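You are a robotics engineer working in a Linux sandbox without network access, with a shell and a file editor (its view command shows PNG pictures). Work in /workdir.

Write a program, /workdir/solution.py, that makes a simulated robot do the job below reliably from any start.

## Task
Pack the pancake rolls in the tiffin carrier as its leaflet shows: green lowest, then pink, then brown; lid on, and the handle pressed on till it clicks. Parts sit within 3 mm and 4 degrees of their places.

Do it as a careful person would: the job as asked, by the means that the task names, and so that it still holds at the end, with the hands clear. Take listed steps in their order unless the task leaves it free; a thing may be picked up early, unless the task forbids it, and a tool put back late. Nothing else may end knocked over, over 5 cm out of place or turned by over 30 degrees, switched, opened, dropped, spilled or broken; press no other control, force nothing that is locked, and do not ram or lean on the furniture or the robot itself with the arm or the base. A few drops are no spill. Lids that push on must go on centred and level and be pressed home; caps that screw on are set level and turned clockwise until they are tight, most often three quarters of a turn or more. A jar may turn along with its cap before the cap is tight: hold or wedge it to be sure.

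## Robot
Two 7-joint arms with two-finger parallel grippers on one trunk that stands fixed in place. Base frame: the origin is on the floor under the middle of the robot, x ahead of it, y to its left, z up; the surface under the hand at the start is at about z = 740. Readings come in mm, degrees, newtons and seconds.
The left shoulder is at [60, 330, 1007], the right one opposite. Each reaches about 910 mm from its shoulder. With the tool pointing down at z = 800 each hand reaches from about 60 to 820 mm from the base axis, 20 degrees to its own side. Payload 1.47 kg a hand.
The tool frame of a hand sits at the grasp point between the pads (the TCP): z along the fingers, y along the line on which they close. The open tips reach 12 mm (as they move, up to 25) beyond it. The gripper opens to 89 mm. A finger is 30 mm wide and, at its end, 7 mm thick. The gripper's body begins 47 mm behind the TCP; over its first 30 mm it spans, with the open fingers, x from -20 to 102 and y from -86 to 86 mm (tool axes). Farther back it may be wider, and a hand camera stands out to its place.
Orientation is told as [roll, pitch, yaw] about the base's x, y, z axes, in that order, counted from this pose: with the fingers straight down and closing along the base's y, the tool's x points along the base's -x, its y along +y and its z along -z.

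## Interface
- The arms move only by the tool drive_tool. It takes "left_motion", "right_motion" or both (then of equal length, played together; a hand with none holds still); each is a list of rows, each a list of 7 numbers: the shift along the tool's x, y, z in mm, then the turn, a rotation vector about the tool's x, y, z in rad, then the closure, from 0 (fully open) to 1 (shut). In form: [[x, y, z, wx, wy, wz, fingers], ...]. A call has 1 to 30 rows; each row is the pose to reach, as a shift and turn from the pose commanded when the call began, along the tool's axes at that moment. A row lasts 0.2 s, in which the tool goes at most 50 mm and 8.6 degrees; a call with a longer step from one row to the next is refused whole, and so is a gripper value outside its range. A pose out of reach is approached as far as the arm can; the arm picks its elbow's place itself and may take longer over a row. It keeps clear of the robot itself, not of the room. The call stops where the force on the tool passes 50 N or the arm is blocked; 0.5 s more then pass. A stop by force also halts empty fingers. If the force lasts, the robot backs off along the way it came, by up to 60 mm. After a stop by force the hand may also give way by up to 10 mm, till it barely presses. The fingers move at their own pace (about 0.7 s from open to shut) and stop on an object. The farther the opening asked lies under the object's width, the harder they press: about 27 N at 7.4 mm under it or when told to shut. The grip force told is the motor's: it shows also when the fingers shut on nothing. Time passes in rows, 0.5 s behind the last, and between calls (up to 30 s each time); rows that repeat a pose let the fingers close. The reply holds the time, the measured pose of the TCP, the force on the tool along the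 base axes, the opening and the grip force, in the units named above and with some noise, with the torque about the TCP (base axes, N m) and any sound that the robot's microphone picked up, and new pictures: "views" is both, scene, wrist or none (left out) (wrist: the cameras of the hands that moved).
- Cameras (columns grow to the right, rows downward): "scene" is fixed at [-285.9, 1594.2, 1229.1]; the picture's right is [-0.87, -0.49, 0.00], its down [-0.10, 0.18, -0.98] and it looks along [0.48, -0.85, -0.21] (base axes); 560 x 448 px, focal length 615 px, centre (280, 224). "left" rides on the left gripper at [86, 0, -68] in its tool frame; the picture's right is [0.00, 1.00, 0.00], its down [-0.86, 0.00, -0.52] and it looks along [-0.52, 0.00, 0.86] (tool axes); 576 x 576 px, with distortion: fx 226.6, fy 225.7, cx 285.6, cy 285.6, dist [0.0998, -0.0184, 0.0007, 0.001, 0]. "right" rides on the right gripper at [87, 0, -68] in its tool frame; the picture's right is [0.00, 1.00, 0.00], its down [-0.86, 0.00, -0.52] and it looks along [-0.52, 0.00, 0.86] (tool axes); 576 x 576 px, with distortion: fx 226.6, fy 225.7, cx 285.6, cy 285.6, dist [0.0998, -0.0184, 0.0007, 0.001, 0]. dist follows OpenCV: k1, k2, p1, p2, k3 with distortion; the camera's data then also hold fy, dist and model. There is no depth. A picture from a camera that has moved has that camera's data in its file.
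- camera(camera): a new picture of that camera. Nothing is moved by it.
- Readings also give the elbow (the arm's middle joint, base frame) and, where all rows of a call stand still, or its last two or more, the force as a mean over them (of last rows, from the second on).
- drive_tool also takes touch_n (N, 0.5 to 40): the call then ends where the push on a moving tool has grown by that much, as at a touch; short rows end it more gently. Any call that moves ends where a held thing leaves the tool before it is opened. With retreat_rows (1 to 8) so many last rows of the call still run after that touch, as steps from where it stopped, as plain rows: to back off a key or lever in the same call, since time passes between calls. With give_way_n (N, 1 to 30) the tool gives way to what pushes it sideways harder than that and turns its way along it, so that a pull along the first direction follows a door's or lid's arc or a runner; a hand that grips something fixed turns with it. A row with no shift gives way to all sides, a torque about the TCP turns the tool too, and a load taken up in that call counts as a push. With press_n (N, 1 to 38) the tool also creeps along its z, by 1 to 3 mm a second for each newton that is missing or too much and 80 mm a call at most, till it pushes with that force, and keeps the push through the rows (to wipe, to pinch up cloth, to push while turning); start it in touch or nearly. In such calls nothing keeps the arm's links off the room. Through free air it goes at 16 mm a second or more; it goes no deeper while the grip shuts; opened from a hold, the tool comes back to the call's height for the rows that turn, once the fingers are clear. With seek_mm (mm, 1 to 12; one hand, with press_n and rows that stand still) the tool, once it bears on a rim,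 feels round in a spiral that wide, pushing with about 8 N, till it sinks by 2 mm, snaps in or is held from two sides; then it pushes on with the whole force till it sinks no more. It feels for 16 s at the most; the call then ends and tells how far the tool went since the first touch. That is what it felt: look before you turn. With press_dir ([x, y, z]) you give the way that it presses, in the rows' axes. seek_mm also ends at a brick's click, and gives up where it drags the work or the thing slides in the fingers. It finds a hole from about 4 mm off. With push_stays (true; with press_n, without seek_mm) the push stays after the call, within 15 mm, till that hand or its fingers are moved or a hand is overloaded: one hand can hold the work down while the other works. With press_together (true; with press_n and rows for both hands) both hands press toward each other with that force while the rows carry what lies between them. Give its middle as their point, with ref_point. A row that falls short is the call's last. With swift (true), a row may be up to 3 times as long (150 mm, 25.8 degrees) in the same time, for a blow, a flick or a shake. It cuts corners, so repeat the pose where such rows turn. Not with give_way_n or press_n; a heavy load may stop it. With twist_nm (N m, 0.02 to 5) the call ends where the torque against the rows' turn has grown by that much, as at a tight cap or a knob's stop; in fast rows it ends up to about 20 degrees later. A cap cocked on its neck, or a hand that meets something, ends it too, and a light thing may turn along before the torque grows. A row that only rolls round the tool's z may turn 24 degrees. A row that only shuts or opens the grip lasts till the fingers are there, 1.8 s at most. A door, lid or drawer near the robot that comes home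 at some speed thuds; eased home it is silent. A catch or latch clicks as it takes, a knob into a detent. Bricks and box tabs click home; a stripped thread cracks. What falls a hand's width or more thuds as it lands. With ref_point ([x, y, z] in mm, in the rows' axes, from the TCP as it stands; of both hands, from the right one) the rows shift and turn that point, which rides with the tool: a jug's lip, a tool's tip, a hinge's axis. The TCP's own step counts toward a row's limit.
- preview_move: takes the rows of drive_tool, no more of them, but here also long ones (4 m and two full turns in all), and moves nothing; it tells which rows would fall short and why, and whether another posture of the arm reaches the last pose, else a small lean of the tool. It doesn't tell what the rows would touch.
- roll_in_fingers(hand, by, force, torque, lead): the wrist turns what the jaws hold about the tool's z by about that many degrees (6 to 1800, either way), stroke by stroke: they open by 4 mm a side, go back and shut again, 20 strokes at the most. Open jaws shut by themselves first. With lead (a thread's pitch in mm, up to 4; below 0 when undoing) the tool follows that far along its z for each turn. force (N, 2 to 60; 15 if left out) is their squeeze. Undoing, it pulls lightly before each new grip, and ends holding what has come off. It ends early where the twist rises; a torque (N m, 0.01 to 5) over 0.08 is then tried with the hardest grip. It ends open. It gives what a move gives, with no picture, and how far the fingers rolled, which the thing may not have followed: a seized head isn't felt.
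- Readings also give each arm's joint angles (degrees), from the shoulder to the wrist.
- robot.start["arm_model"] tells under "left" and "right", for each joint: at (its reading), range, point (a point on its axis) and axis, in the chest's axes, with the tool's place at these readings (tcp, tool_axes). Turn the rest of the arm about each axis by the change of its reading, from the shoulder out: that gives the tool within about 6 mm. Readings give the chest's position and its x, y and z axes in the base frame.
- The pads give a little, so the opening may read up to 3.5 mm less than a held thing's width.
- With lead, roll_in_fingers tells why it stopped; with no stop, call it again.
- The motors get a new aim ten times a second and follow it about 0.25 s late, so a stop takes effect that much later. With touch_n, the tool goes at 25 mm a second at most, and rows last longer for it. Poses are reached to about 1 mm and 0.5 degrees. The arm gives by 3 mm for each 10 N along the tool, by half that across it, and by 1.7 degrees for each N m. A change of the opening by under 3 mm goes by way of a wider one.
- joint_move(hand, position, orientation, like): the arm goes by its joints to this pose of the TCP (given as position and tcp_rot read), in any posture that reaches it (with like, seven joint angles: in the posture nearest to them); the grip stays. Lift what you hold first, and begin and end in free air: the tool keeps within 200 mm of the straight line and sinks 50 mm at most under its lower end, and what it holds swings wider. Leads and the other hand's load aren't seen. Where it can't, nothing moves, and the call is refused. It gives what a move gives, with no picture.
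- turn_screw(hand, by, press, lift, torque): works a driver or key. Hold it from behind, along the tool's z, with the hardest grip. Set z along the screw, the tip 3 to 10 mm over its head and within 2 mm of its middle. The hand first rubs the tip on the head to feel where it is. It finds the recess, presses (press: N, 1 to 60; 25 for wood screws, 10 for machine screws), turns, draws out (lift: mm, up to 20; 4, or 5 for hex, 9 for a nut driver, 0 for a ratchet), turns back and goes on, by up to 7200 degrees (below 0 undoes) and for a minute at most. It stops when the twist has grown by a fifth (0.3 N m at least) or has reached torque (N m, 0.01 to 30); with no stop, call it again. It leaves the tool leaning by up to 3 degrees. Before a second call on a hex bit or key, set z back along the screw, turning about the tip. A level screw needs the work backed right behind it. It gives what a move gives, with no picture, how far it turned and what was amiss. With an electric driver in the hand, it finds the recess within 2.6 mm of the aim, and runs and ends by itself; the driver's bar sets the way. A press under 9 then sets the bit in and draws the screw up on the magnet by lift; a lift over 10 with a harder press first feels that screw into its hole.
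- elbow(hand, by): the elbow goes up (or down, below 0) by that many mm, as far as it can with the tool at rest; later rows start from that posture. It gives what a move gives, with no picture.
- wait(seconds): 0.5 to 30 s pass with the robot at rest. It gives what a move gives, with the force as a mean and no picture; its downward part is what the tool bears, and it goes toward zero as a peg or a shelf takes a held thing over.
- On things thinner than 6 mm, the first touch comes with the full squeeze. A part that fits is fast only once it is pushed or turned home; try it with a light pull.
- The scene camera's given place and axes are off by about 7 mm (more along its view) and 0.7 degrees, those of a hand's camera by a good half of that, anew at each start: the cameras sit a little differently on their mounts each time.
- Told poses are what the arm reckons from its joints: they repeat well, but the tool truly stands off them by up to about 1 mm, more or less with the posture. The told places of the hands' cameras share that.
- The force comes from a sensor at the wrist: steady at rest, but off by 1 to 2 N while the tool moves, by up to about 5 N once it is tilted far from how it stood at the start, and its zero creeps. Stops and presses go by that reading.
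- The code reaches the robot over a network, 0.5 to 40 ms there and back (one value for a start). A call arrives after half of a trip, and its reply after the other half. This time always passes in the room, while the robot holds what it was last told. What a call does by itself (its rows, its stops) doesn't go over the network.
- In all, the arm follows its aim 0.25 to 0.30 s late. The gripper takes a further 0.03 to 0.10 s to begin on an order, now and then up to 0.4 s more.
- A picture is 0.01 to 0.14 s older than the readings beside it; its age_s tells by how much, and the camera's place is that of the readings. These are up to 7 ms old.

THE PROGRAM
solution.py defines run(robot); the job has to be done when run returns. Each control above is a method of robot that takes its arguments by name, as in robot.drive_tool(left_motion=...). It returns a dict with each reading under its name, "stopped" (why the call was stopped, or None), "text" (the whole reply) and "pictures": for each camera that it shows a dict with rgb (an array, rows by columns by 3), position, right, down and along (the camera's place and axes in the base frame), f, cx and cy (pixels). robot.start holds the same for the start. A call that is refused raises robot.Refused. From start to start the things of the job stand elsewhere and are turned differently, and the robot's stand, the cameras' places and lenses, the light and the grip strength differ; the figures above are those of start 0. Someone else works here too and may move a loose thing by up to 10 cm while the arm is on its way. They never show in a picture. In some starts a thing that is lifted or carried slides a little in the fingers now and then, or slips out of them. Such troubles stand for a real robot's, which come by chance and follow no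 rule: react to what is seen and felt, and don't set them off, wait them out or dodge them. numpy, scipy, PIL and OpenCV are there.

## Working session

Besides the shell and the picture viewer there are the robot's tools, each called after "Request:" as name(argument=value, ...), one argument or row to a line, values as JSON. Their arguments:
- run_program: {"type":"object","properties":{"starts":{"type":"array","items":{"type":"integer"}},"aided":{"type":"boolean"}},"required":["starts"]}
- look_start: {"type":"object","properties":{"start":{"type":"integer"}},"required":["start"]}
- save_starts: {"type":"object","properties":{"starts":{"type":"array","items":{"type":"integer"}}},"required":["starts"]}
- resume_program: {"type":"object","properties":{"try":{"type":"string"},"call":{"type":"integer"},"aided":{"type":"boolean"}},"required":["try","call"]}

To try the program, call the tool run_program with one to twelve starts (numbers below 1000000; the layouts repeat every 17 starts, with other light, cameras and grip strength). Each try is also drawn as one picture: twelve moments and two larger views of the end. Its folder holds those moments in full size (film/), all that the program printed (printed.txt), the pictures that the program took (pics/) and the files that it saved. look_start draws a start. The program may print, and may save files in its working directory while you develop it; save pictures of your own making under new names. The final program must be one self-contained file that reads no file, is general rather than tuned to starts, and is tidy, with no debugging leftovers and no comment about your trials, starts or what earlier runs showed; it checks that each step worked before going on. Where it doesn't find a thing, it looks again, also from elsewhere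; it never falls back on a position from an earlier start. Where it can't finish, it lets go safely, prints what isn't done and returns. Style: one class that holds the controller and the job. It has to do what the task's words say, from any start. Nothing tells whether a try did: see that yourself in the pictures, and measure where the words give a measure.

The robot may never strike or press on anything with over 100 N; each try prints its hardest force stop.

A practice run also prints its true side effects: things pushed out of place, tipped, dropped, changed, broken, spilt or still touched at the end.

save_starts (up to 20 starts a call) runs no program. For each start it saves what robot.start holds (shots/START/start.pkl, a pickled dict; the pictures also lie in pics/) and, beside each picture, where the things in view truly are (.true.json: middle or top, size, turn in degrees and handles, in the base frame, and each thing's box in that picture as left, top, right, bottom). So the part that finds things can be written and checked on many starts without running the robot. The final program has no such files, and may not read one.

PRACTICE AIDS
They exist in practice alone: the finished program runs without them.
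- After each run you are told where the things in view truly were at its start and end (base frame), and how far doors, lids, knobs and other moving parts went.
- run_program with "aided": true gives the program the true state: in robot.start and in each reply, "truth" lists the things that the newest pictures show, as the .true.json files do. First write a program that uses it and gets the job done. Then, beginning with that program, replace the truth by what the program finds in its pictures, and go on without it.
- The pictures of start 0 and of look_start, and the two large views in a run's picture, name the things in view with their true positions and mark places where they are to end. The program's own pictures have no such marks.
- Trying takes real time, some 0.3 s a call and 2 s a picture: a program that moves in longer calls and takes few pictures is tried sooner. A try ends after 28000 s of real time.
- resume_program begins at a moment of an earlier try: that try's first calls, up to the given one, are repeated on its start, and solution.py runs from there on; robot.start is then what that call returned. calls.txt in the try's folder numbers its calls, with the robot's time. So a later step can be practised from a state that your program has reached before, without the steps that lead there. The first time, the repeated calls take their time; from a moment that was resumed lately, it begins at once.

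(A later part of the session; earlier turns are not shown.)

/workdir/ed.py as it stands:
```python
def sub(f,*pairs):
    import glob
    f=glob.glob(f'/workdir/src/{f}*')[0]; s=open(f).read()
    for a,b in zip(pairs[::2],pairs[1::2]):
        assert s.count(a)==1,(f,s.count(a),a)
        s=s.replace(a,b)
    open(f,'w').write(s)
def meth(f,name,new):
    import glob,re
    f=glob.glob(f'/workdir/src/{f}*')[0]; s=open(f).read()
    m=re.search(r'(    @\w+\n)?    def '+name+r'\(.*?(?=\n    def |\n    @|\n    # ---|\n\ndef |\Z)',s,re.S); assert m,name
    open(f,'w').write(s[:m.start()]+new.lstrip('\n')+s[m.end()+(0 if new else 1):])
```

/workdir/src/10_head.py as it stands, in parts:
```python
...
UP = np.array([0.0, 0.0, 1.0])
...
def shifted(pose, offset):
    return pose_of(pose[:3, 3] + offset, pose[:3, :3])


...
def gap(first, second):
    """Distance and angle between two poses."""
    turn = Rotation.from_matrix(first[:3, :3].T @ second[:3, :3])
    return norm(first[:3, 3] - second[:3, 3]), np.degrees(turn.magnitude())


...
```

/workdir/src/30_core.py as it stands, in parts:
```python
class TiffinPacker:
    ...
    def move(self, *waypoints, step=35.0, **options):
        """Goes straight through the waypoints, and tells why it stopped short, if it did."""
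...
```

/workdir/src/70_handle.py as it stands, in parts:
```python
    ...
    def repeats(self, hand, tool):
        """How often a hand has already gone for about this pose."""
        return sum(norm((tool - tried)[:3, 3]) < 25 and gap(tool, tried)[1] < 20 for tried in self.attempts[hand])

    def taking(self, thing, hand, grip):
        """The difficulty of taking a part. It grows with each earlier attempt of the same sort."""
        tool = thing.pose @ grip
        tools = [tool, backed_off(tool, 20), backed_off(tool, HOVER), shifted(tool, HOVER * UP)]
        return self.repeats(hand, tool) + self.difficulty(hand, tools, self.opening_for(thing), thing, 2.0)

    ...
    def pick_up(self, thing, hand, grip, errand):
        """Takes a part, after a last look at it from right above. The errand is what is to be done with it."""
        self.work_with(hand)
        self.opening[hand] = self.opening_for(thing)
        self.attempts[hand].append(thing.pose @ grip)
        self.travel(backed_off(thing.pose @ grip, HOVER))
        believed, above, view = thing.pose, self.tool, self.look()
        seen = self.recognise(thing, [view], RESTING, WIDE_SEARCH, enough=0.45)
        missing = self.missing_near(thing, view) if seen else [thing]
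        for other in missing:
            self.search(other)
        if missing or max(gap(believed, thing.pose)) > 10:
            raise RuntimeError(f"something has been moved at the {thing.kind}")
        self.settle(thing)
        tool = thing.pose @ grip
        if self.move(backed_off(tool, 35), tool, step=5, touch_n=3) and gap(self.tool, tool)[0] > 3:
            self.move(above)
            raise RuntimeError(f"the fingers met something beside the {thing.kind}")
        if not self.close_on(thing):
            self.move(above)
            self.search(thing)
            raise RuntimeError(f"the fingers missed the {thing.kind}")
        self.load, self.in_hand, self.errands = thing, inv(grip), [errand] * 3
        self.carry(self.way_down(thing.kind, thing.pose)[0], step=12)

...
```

```bash
cd /workdir && python3 - <<'E'
from ed import *
sub('70','''and gap(self.tool, tool)[0] > 3:
            self.move(above)
            raise RuntimeError(f"the fingers met something beside the {thing.kind}")
''','''and gap(self.tool, tool)[0] > 3:
            short = (self.tool - tool)[2, 3]
            if short > 3 or self.move(shifted(tool, (short + 0.5) * UP), step=2, touch_n=3):
                self.move(above)
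                raise RuntimeError(f"the fingers met something beside the {thing.kind}")
''','return self.repeats(hand, tool) + self.difficulty','return 2 * self.repeats(hand, tool) + self.difficulty')
E
python3 fin2.py '050*'; for r in 67 68 69; do echo == $r; grep -v "^ *#\|fit [fgtpbl][a-z]* \[\|^> \(loc\|check\|let_go\|add_\|search\|stroke\|lay_flat\|put_a\|move_a\)\|still_there" runs/050_start$r/log.txt | grep -A9 "^> \(ease\|centre\)" | sed -E 's/ +/ /g; s/\[ /[/; s/drift/d/; s/misfit (.)[a-z]*/m\1/; s/pick_up.*/pick/' | uniq | tr -d '\n' | cut -c1-1500; echo; done
```

```text
050_start67 tins+lid/frame [1. 1. 0. 1.] /below [0. 1. 1.] rolls/frame [1.8 2.  1.1] /tin [2.5 1.  1.1] 9 [39, 100]
050_start68 tins+lid/frame [1. 1. 1. 1.] /below [0. 0. 0.] rolls/frame [1.5 1.4 1.4] /tin [1.4 1.  1.4] 9 
050_start69 tins+lid/frame [ 1.  1. nan nan] /below [ 0. nan nan] rolls/frame [ 2. nan nan] /tin [2.2 nan nan] 3 [39]
050_start78 tins+lid/frame [ 1. nan nan nan] /below [nan nan nan] rolls/frame [0.5 nan nan] /tin [1.4 nan nan] 2 
== 67
> ease_roll green 1 21  d [-1.6 0.7 4.6] mg 0.82 [39.6 0.5 16.2] mg 1.38 [39.6 0.5 16.2] d [-1.4 0.8 4.6] mg 1.01 [44.6 -1.6 16.3] mg 0.48 [44.6 -1.6 16.3] d [-1.6 0.7 4.6] mg 0.36 [43. -0.4 16.4] mg 0.22 [43. -0.4 16.4]--> centre_top  d [0.2 0.2 4.6] d [-0.1 0.2 4.6] mg 0.70 [-39.9 0.3 16.5] mg 0.39 [43. -0.6 16.3] mg 0.70 [-39.9 0.3 16.5] mg 0.69 [-39.9 0.3 16.5] mg 0.39 [43. -0.6 16.3] mg 0.33 [43. -0.6 16.3]> pick--> ease_roll green 0 21  d [0.9 0.1 4.6] mg 0.55 [-1. 1.3 16.1] mg 0.48 [-1. 1.3 16.1] d [0.9 0.2 4.6] mg 0.54 [-1.1 1.2 16.1] mg 0.33 [-41.7 0.4 16.5] mg 0.44 [43.2 -0.5 16.2] mg 0.54 [-1.1 1.2 16.1] mg 0.48 [-1.1 1.2 16.1]--> ease_roll pink 0 21  d [0.4 0.3 49.1] mp 0.62 [-1.8 -0.6 16.1] mp 0.46 [-1.8 -0.6 16.1] d [0.4 0.4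 49.1] mp 0.65 [-1.8 -0.8 16.1] mp 0.44 [41.7 -1.3 16.1] mp 0.09 [-41.9 0.3 16.6] mp 0.65 [-1.8 -0.8 16.1] mp 0.50 [-1.8 -0.8 16.1]--> ease_roll brown -1 21  d [0.3 -0.4 93.9] mb 0.38 [-41.8 1. 16.2] d [0.3 -0.5 93.9] mb 0.42 [-41.7 0.9 16.4]> pick> lay_roll 1 --> centre_top  d [0.2 2.5 93.9] d [-0.5 -0.5 93.9] d [-0.8 -0.5 93.9] mb 0.39 [42.1 -0.7 16. ] mb 0.32 [0.2 -0.3 16. ] mb 0.24 [-41.7 -0.1 17.1] mb 0.39 [42.1 -0.7 16. ] mb 0.44 [42.1 -0.7 16. ] mb 0.32 [0.2 -0.3 16. ]

== 68
> ease_roll green 1 21  d [-1.4 -1. 5. ] mg 0.51 [43.4 -0.7 14.8] mg 0.92 [43.4 -0.7 14.8] d [-1.4 -1. 5. ] mg 0.92 [39.2 -0.1 14.9] mg 0.61 [39.2 -0.1 14.9] d [-2. -1.4 5.1] mg 0.58 [43.5 -0.9 14.9] mg 1.17 [43.5 -0.9 14.9]--> centre_top  d [-1.2 -0.8 5.1] d [0.3 -0.5 5.1] d [0.4 -0.5 5.1] mg 0.33 [-41.4 -0.8 16. ] mg 0.47 [43.3 -0.5 14.9] mg 0.83 [2.1 -1.3 15.8] mg 0.33 [-41.4 -0.8 16. ] mg 0.11 [-41.4 -0.8 16. ] mg 0.47 [43.3 -0.5 14.9]--> ease_roll green 0 21  d [0.8 -0.5 5.1] mg 0.58 [1.6 -0.7 15.9] mg 0.26 [1.6 -0.7 15.9] d [0.8 -0.5 5.1] mg 0.29 [-41.6 -0.8 16. ] mg 0.61 [43.7 -0.7 14.9] mg 0.63 [1.7 -0.7 16. ] mg 0.29 [-41.6 -0.8 16. ] mg 0.17 [-41.6 -0.8 16. ]

== 69
> centre_top  d [0.6 -0.7 4.9] d [0.5 -0.7 5. ]> pick> lay_roll -1  d [0.1 -0.8 5. ]!! check_load RuntimeError('the green has left the hand') d [0.2 -0.8 5. ]> pick> lay_roll -1 --> centre_top  d [-2.4 0.7 5. ] d [-0.7 -0.2 5. ] d [-0.8 -0.1 5. ] mg 0.31 [-42.8 -0.4 14.1] mg 0.10 [-42.8 -0.4 14.1]> pick> lay_roll 1  d [-0.3 0.5 5. ]--> centre_top  d [0.1 0.7 50.4] d [0.2 0.7 50.4]> pick> lay_roll -1 !! check_load RuntimeError('the pink has left the hand') d [0.1 0.5 50.4]> pick> lay_roll -1 !! check_load RuntimeError('the pink has left the hand')
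```

```bash
cd /workdir && cat src/75_adjust.py && cat src/80_job.py
```

```text
    # ---------------------------------------------------------------- putting parts right

    def hover(self, hand, tool, opening, thing):
        """Brings a hand to a pose over a part, and tells whether that is still there."""
        self.work_with(hand)
        self.opening[hand] = opening
        self.travel(tool)
        return self.still_there(thing, self.look())

    def centre_top(self):
        """Shifts the top tin or the lid, within its play, onto the frame's axis.

        Each further shift starts where the hand last let go, so that the errors of arm and camera cancel.
        """
        top = self.stack[-1]
        cost, hand, grip = self.takes(top)[0]
        if cost == np.inf:
            raise RuntimeError(f"no hand gets at the {top.kind}")
        tool = top.pose @ grip
        self.attempts[hand].append(tool)
        for _ in range(3):
            shift = -self.drift()
            if not self.hover(hand, backed_off(tool, HOVER), self.opening_for(top), top):
                raise RuntimeError("the carrier has been moved")
            if self.move(tool, step=5, touch_n=3) or not self.close_on(top):
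                self.move(backed_off(tool, HOVER), step=10)
                raise RuntimeError(f"the fingers missed the {top.kind}")
            self.load, self.in_hand, seat = top, inv(grip), shifted(top.pose, shift)
            self.move(shifted(tool, 2 * UP), shifted(tool, shift + 2 * UP), step=1, touch_n=4)
            for _ in range(2):
                self.move(shifted(tool, shift), step=1, touch_n=4)
            tool = shifted(self.tool, (tool - self.tool)[2, 3] * UP)
            self.let_go(seat)
            self.locate_carrier(tool[:3, :3])
            if norm(self.drift()) < 0.7 * DRIFT_ALLOWED[top.kind]:
                return

    def astray(self, roll, bed):
        """Whether a roll lies noticeably off its seat, counted from the tin or from the frame."""
        seats = self.seats(roll.kind, bed)
        return max(self.misfit(roll, seats), self.misfit(roll, [shifted(seat, -self.drift()) for seat in seats])) > 0.8

    def ease_roll(self, roll, bed, opening):
        """Rests the fingertips astride a roll that lies a little off its seat, and slides it there."""
        def just_over(grip):
            fingers = np.vstack(hand_shape(opening).fingers)
            tools = (backed_off(roll.pose @ grip, distance) for distance in np.arange(0, HOVER, 0.5))
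            return next(tool for tool in tools if distance_to(roll, apply(tool, fingers)).min() > 0)

        def slid(tool):
            seat = min(self.seats(roll.kind, bed), key=lambda seat: gap(seat, roll.pose)[1])
            return shifted(seat, (roll.pose - seat)[2, 3] * UP - self.drift() / 2) @ inv(upright(roll.pose)) @ tool

        def cost(way):
            hand, tool, release = way
            coming = [shifted(tool, -3 * UP), backed_off(tool, 20), backed_off(tool, HOVER)]
            before, after = (self.difficulty(hand, tools, release, roll, 2.0) for tools in (coming, [slid(tool)]))
            return 2 * norm(tool[:2, 2]) + before + min(after, 5) - 0.6 * release

        releases = opening + np.array([0, 3.5, 7])
        ways = itertools.product(SIDE, [just_over(grip) for grip, _ in grips(roll.kind)], releases)
        hand, tool, release = way = min(ways, key=cost)
        if cost(way) == np.inf:
            raise RuntimeError(f"no hand gets at the {roll.kind}")
        tool = shifted(tool, 3.5 * UP)
        for _ in range(3):
            if not self.hover(hand, backed_off(tool, HOVER), opening, roll):
                raise RuntimeError("the carrier has been moved")
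            if not self.move(tool, step=3, touch_n=2.5) and self.press_lightly(force=1.8, depth=11, goal=slid(tool)):
                tool = slid(tool)
            self.set_opening(release)
            self.move(shifted(self.tool, 4 * UP), backed_off(tool, HOVER), step=10)
            if not (self.confirm(roll, self.locate_carrier()) and self.astray(roll, bed)):
                return

    def stroke(self, roll, strokes):
        """Draws the shut fingertips past a roll by the handiest of the strokes. Tells whether one has room."""
        def plan(hand, sign, x, y, z, azimuth, lean, tilt):
            axes = attitude(yaw_of(ground) + azimuth, lean, tilt)
            tips = np.vstack(hand_shape(0).fingers[:2]) @ axes.T
            first = pose_of(apply(ground, [x * sign, y * sign, z]) - [*tips.mean(axis=0)[:2], tips[:, 2].min()], axes)
            way = ground[:3, :3] @ strokes.way * sign
            cost = self.difficulty(hand, [first, shifted(first, HOVER * UP)], 0, None, 2.0)
            if cost == np.inf or self.room_for(np.vstack([core + unit(way) * far for far in (18, 35)]), *rolls) < 7:
                return np.inf, hand, first, way
            tools = [shifted(first, strokes.rise * UP + way * share) for share in (0.33, 0.67, 1)]
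            cost += self.difficulty(hand, tools, 0, roll, 3.0) + self.repeats(hand, first) + 2 * norm(axes[:2, 2])
            return cost + 3 * unit(way) @ unit((self.frame.pose - ground)[:3, 3]), hand, first, way

        ground = pose_of(np.r_[roll.pose[:2, 3], self.floor_under(roll.pose[:3, 3])], yaw=yaw_of(roll.pose))
        core = apply(ground, block(range(-24, 25, 8), [0], [ROLL_MIDDLE]))
        rolls = [thing for thing in self.things if thing.kind in LAYERS]
        plans = [plan(hand, sign, *start) for hand in SIDE for sign in (1, -1) for start in strokes.starts]
        cost, hand, first, way = min(plans, key=lambda plan: plan[0])
        if cost == np.inf:
            return False
        self.attempts[hand].append(first)
        if not self.hover(hand, shifted(first, HOVER * UP), 0, roll):
            self.search(roll)
            raise RuntimeError(f"the {roll.kind} has been moved")
        drop = ground[2, 3] - self.floor_under(first[:3, 3])
        clear = not self.move(shifted(first, bool(strokes.rise) * (3 - drop) * UP), step=5, touch_n=3)
        if clear and strokes.rise:
            clear = self.press_lightly(force=1, depth=9)
            self.move(shifted(self.tool, (drop + strokes.rise) * UP), step=10)
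        if clear:
            self.move(shifted(self.tool, way), step=3, touch_n=5)
        self.move(shifted(self.tool, 30 * UP), step=10)
        self.search(roll)
        return True

    def press_lightly(self, force, depth, goal=None):
        """Goes down step by step till the force at rest has grown so much, and keeps it so on the way to a goal.

        Tells whether the force was met within the depth.
        """
        way = [self.tool] + ([] if goal is None else self.between([self.tool, goal], 1.0))
        down, pushes = 0.0, []
        while way and abs(down) < depth and len(pushes) < 50:
            self.drive([shifted(way[0], -down * UP)] * 3)
            pushes.append(self.reading("ft_force")[2])
            excess = pushes[-1] - pushes[0] - force
            down += np.clip(0.4 - 0.7 * excess, -0.6, 0.6)
            if excess > 0:
                way.pop(0)
        return not way

    # ---------------------------------------------------------------- the job

    def loose(self, kind):
        """The parts of a kind that are not packed yet."""
        return [thing for thing in self.of_kind(kind) if not among(thing, self.stack + self.packed_rolls)]

    def move_aside(self, thing):
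        """Takes a part to lay it on a free spot. A roll with no room for the fingers is pushed clear first."""
        cost, hand, grip = self.best_grip(thing, self.free_seats(thing), cramped=True)
        if cost < np.inf:
            self.pick_up(thing, hand, grip, self.put_aside)
        elif thing.kind not in LAYERS or not self.stroke(thing, PUSHING):
            raise LookupError(f"no hand can take the {thing.kind}")

    def lay_flat(self):
        """Strokes a fallen roll, which may lie on its side. With no room for that and a try left, it is moved."""
        roll = self.tumbled.pop()
        if self.stroke(roll, FLATTENING):
            self.tumbled.clear()
        elif self.tumbled:
            with suppress(LookupError):
                self.move_aside(roll)

    def fetch(self, thing, plan, errand):
        """Picks a part up as planned. Where no grip would get it to its seat, it is laid elsewhere first."""
        cost, hand, grip = plan
        if cost < np.inf:
            self.pick_up(thing, hand, grip, errand)
        else:
            self.move_aside(thing)

    def hemmed_in(self):
        """A loose part that would be hard to take once all the tins are stacked beside it, if there is one."""
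        near = [thing for thing in self.others() if thing.kind in (*LAYERS, "handle")
                and not self.in_carrier(thing.pose) and gap(thing.pose, self.frame.pose)[0] < 220]
        heights = BASE_HEIGHT + TIN_HEIGHT * np.arange(len(LAYERS))
        self.things += [SimpleNamespace(kind="tin", pose=shifted(self.frame.pose, height * UP)) for height in heights]
        hard = next((thing for thing in near if self.takes(thing)[0][0] > 4), None)
        del self.things[-len(heights):]
        return hard

    def misfit(self, thing, seats):
        """How far a part is off the nearest of the seats, as a share of what the task allows."""
        seat = min(seats, key=lambda seat: gap(thing.pose, seat)[1])
        angle = tilt_of(thing.pose) if thing.kind == "lid" else gap(thing.pose, seat)[1]
        return max(norm((thing.pose - seat)[:2, 3]) / 3, angle / 4)

    def add_part(self, kind):
        """Tells whether a tin, the lid or the handle is seen to be on. If not, one is fetched."""
        if self.unchecked:
            thing, self.unchecked = self.stack.pop(), None
            if kind == "handle" or self.misfit(thing, self.seats(kind)) < 1.1:
                self.stack.append(thing)
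                return True
        thing = min(self.loose(kind), key=lambda thing: (
            not self.in_carrier(thing.pose), tilt_of(thing.pose) < 5, norm(thing.pose[:2, 3])))
        if kind == "tin" and (neighbour := self.hemmed_in()):
            self.move_aside(neighbour)
        else:
            errand = {"tin": self.thread_tin, "lid": self.set_lid, "handle": self.press_handle}[kind]
            self.fetch(thing, self.best_grip(thing, self.seats(kind)), errand)
        return False

    def bedded(self, colour, views):
        """The rolls that views show in the top tin, each with its misfit and its nearest bed."""
        found = []
        for roll in [roll for roll in self.loose(colour) if self.in_carrier(roll.pose)]:
            seen = self.confirm(roll, views)
            misfit, bed = min((self.misfit(roll, self.seats(colour, bed)), bed) for bed in BEDS)
            if seen and misfit < 6:
                found.append((roll, misfit, bed))
            else:
                self.search(roll)
        return found

    def fetch_roll(self, rolls, beds):
        """Fetches a roll for the first of the beds, chosen so that the others are easy to fill with the rest."""
        def cost(order):
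            return not self.in_carrier(rolls[order[0]].pose), sum(min(plans[pair][0], 30) for pair in zip(order, beds))

        plans = {(index, bed): self.best_grip(roll, self.seats(roll.kind, bed))
                 for index, roll in enumerate(rolls) for bed in beds}
        first = min(itertools.permutations(range(len(rolls))), key=cost)[0]
        self.fetch(rolls[first], plans[first, beds[0]], partial(self.lay_roll, beds[0]))

    def add_rolls(self, colour, views):
        """Tells whether three rolls are seen to lie right in the top tin. If not, one is eased or fetched."""
        right = {}
        for roll, misfit, bed in self.bedded(colour, views):
            openings = ASTRIDE_OPENINGS[self.eased.count((colour, bed)):]
            if openings and self.astray(roll, bed):
                self.eased.append((colour, bed))
                self.ease_roll(roll, bed, openings[0])
                return False
            if misfit < 1:
                right[bed] = roll
            elif misfit < 1.5 and self.takes(roll)[0][0] > 4:
                print(f"Not quite done: a {colour} roll stays a little off its seat.")
                right[bed] = roll
        beds = [bed for bed in BEDS if bed not in right]
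        if not beds:
            self.packed_rolls += right.values()
        elif 0 in right:
            self.move_aside(right[0])
        else:
            self.fetch_roll([roll for roll in self.loose(colour) if not among(roll, right.values())], beds)
        return not beds

    def advance(self, kind):
        """Looks at the carrier, and tells whether a step of the leaflet is done. If not, its next piece is begun."""
        views, level = self.locate_carrier(), len(self.stack)
        off_centre = norm(self.drift()) > DRIFT_ALLOWED.get(self.stack[-1].kind, np.inf)
        if off_centre and not self.unchecked and self.eased.count(level) < 2:
            self.eased.append(level)
            self.centre_top()
            return False
        return self.add_rolls(kind, views) if kind in LAYERS else self.add_part(kind)

    def complete(self, kind):
        """Works at one step of the leaflet till it is seen to be done."""
        for _ in range(40):
            try:
                self.take_stock()
                if self.load:
                    errand = self.errands.pop() if self.errands else self.put_aside
                    errand()
                elif self.tumbled:
                    self.lay_flat()
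                elif self.advance(kind):
                    return
            except (RuntimeError, self.robot.Refused) as mishap:
                print(f"Once more: {mishap}.")
        raise LookupError("too many attempts went wrong")

    def withdraw(self):
        """Sets down what the hand still holds, on a free spot or else right where it is, and clears the hand."""
        troubles = (RuntimeError, LookupError, self.robot.Refused)
        with suppress(*troubles):
            if self.load:
                self.put_aside()
        with suppress(*troubles):
            if self.load:
                self.lower(shifted(self.load.pose, (TABLE_Z - self.load.pose[2, 3]) * UP), beyond=0, force=2)
                self.let_go(self.load.pose)
            self.park()

    def pack(self):
        steps = [kind for colour in LAYERS for kind in ("tin", colour)] + ["lid", "handle"]
        try:
            self.survey()
            while steps:
                self.complete(steps[0])
                steps.pop(0)
            print("The carrier is packed.")
        except (RuntimeError, LookupError, self.robot.Refused) as reason:
            print(f"Not done: {', '.join(steps)} ({reason}).")
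        self.withdraw()


def run(robot):
    TiffinPacker(robot).pack()
```

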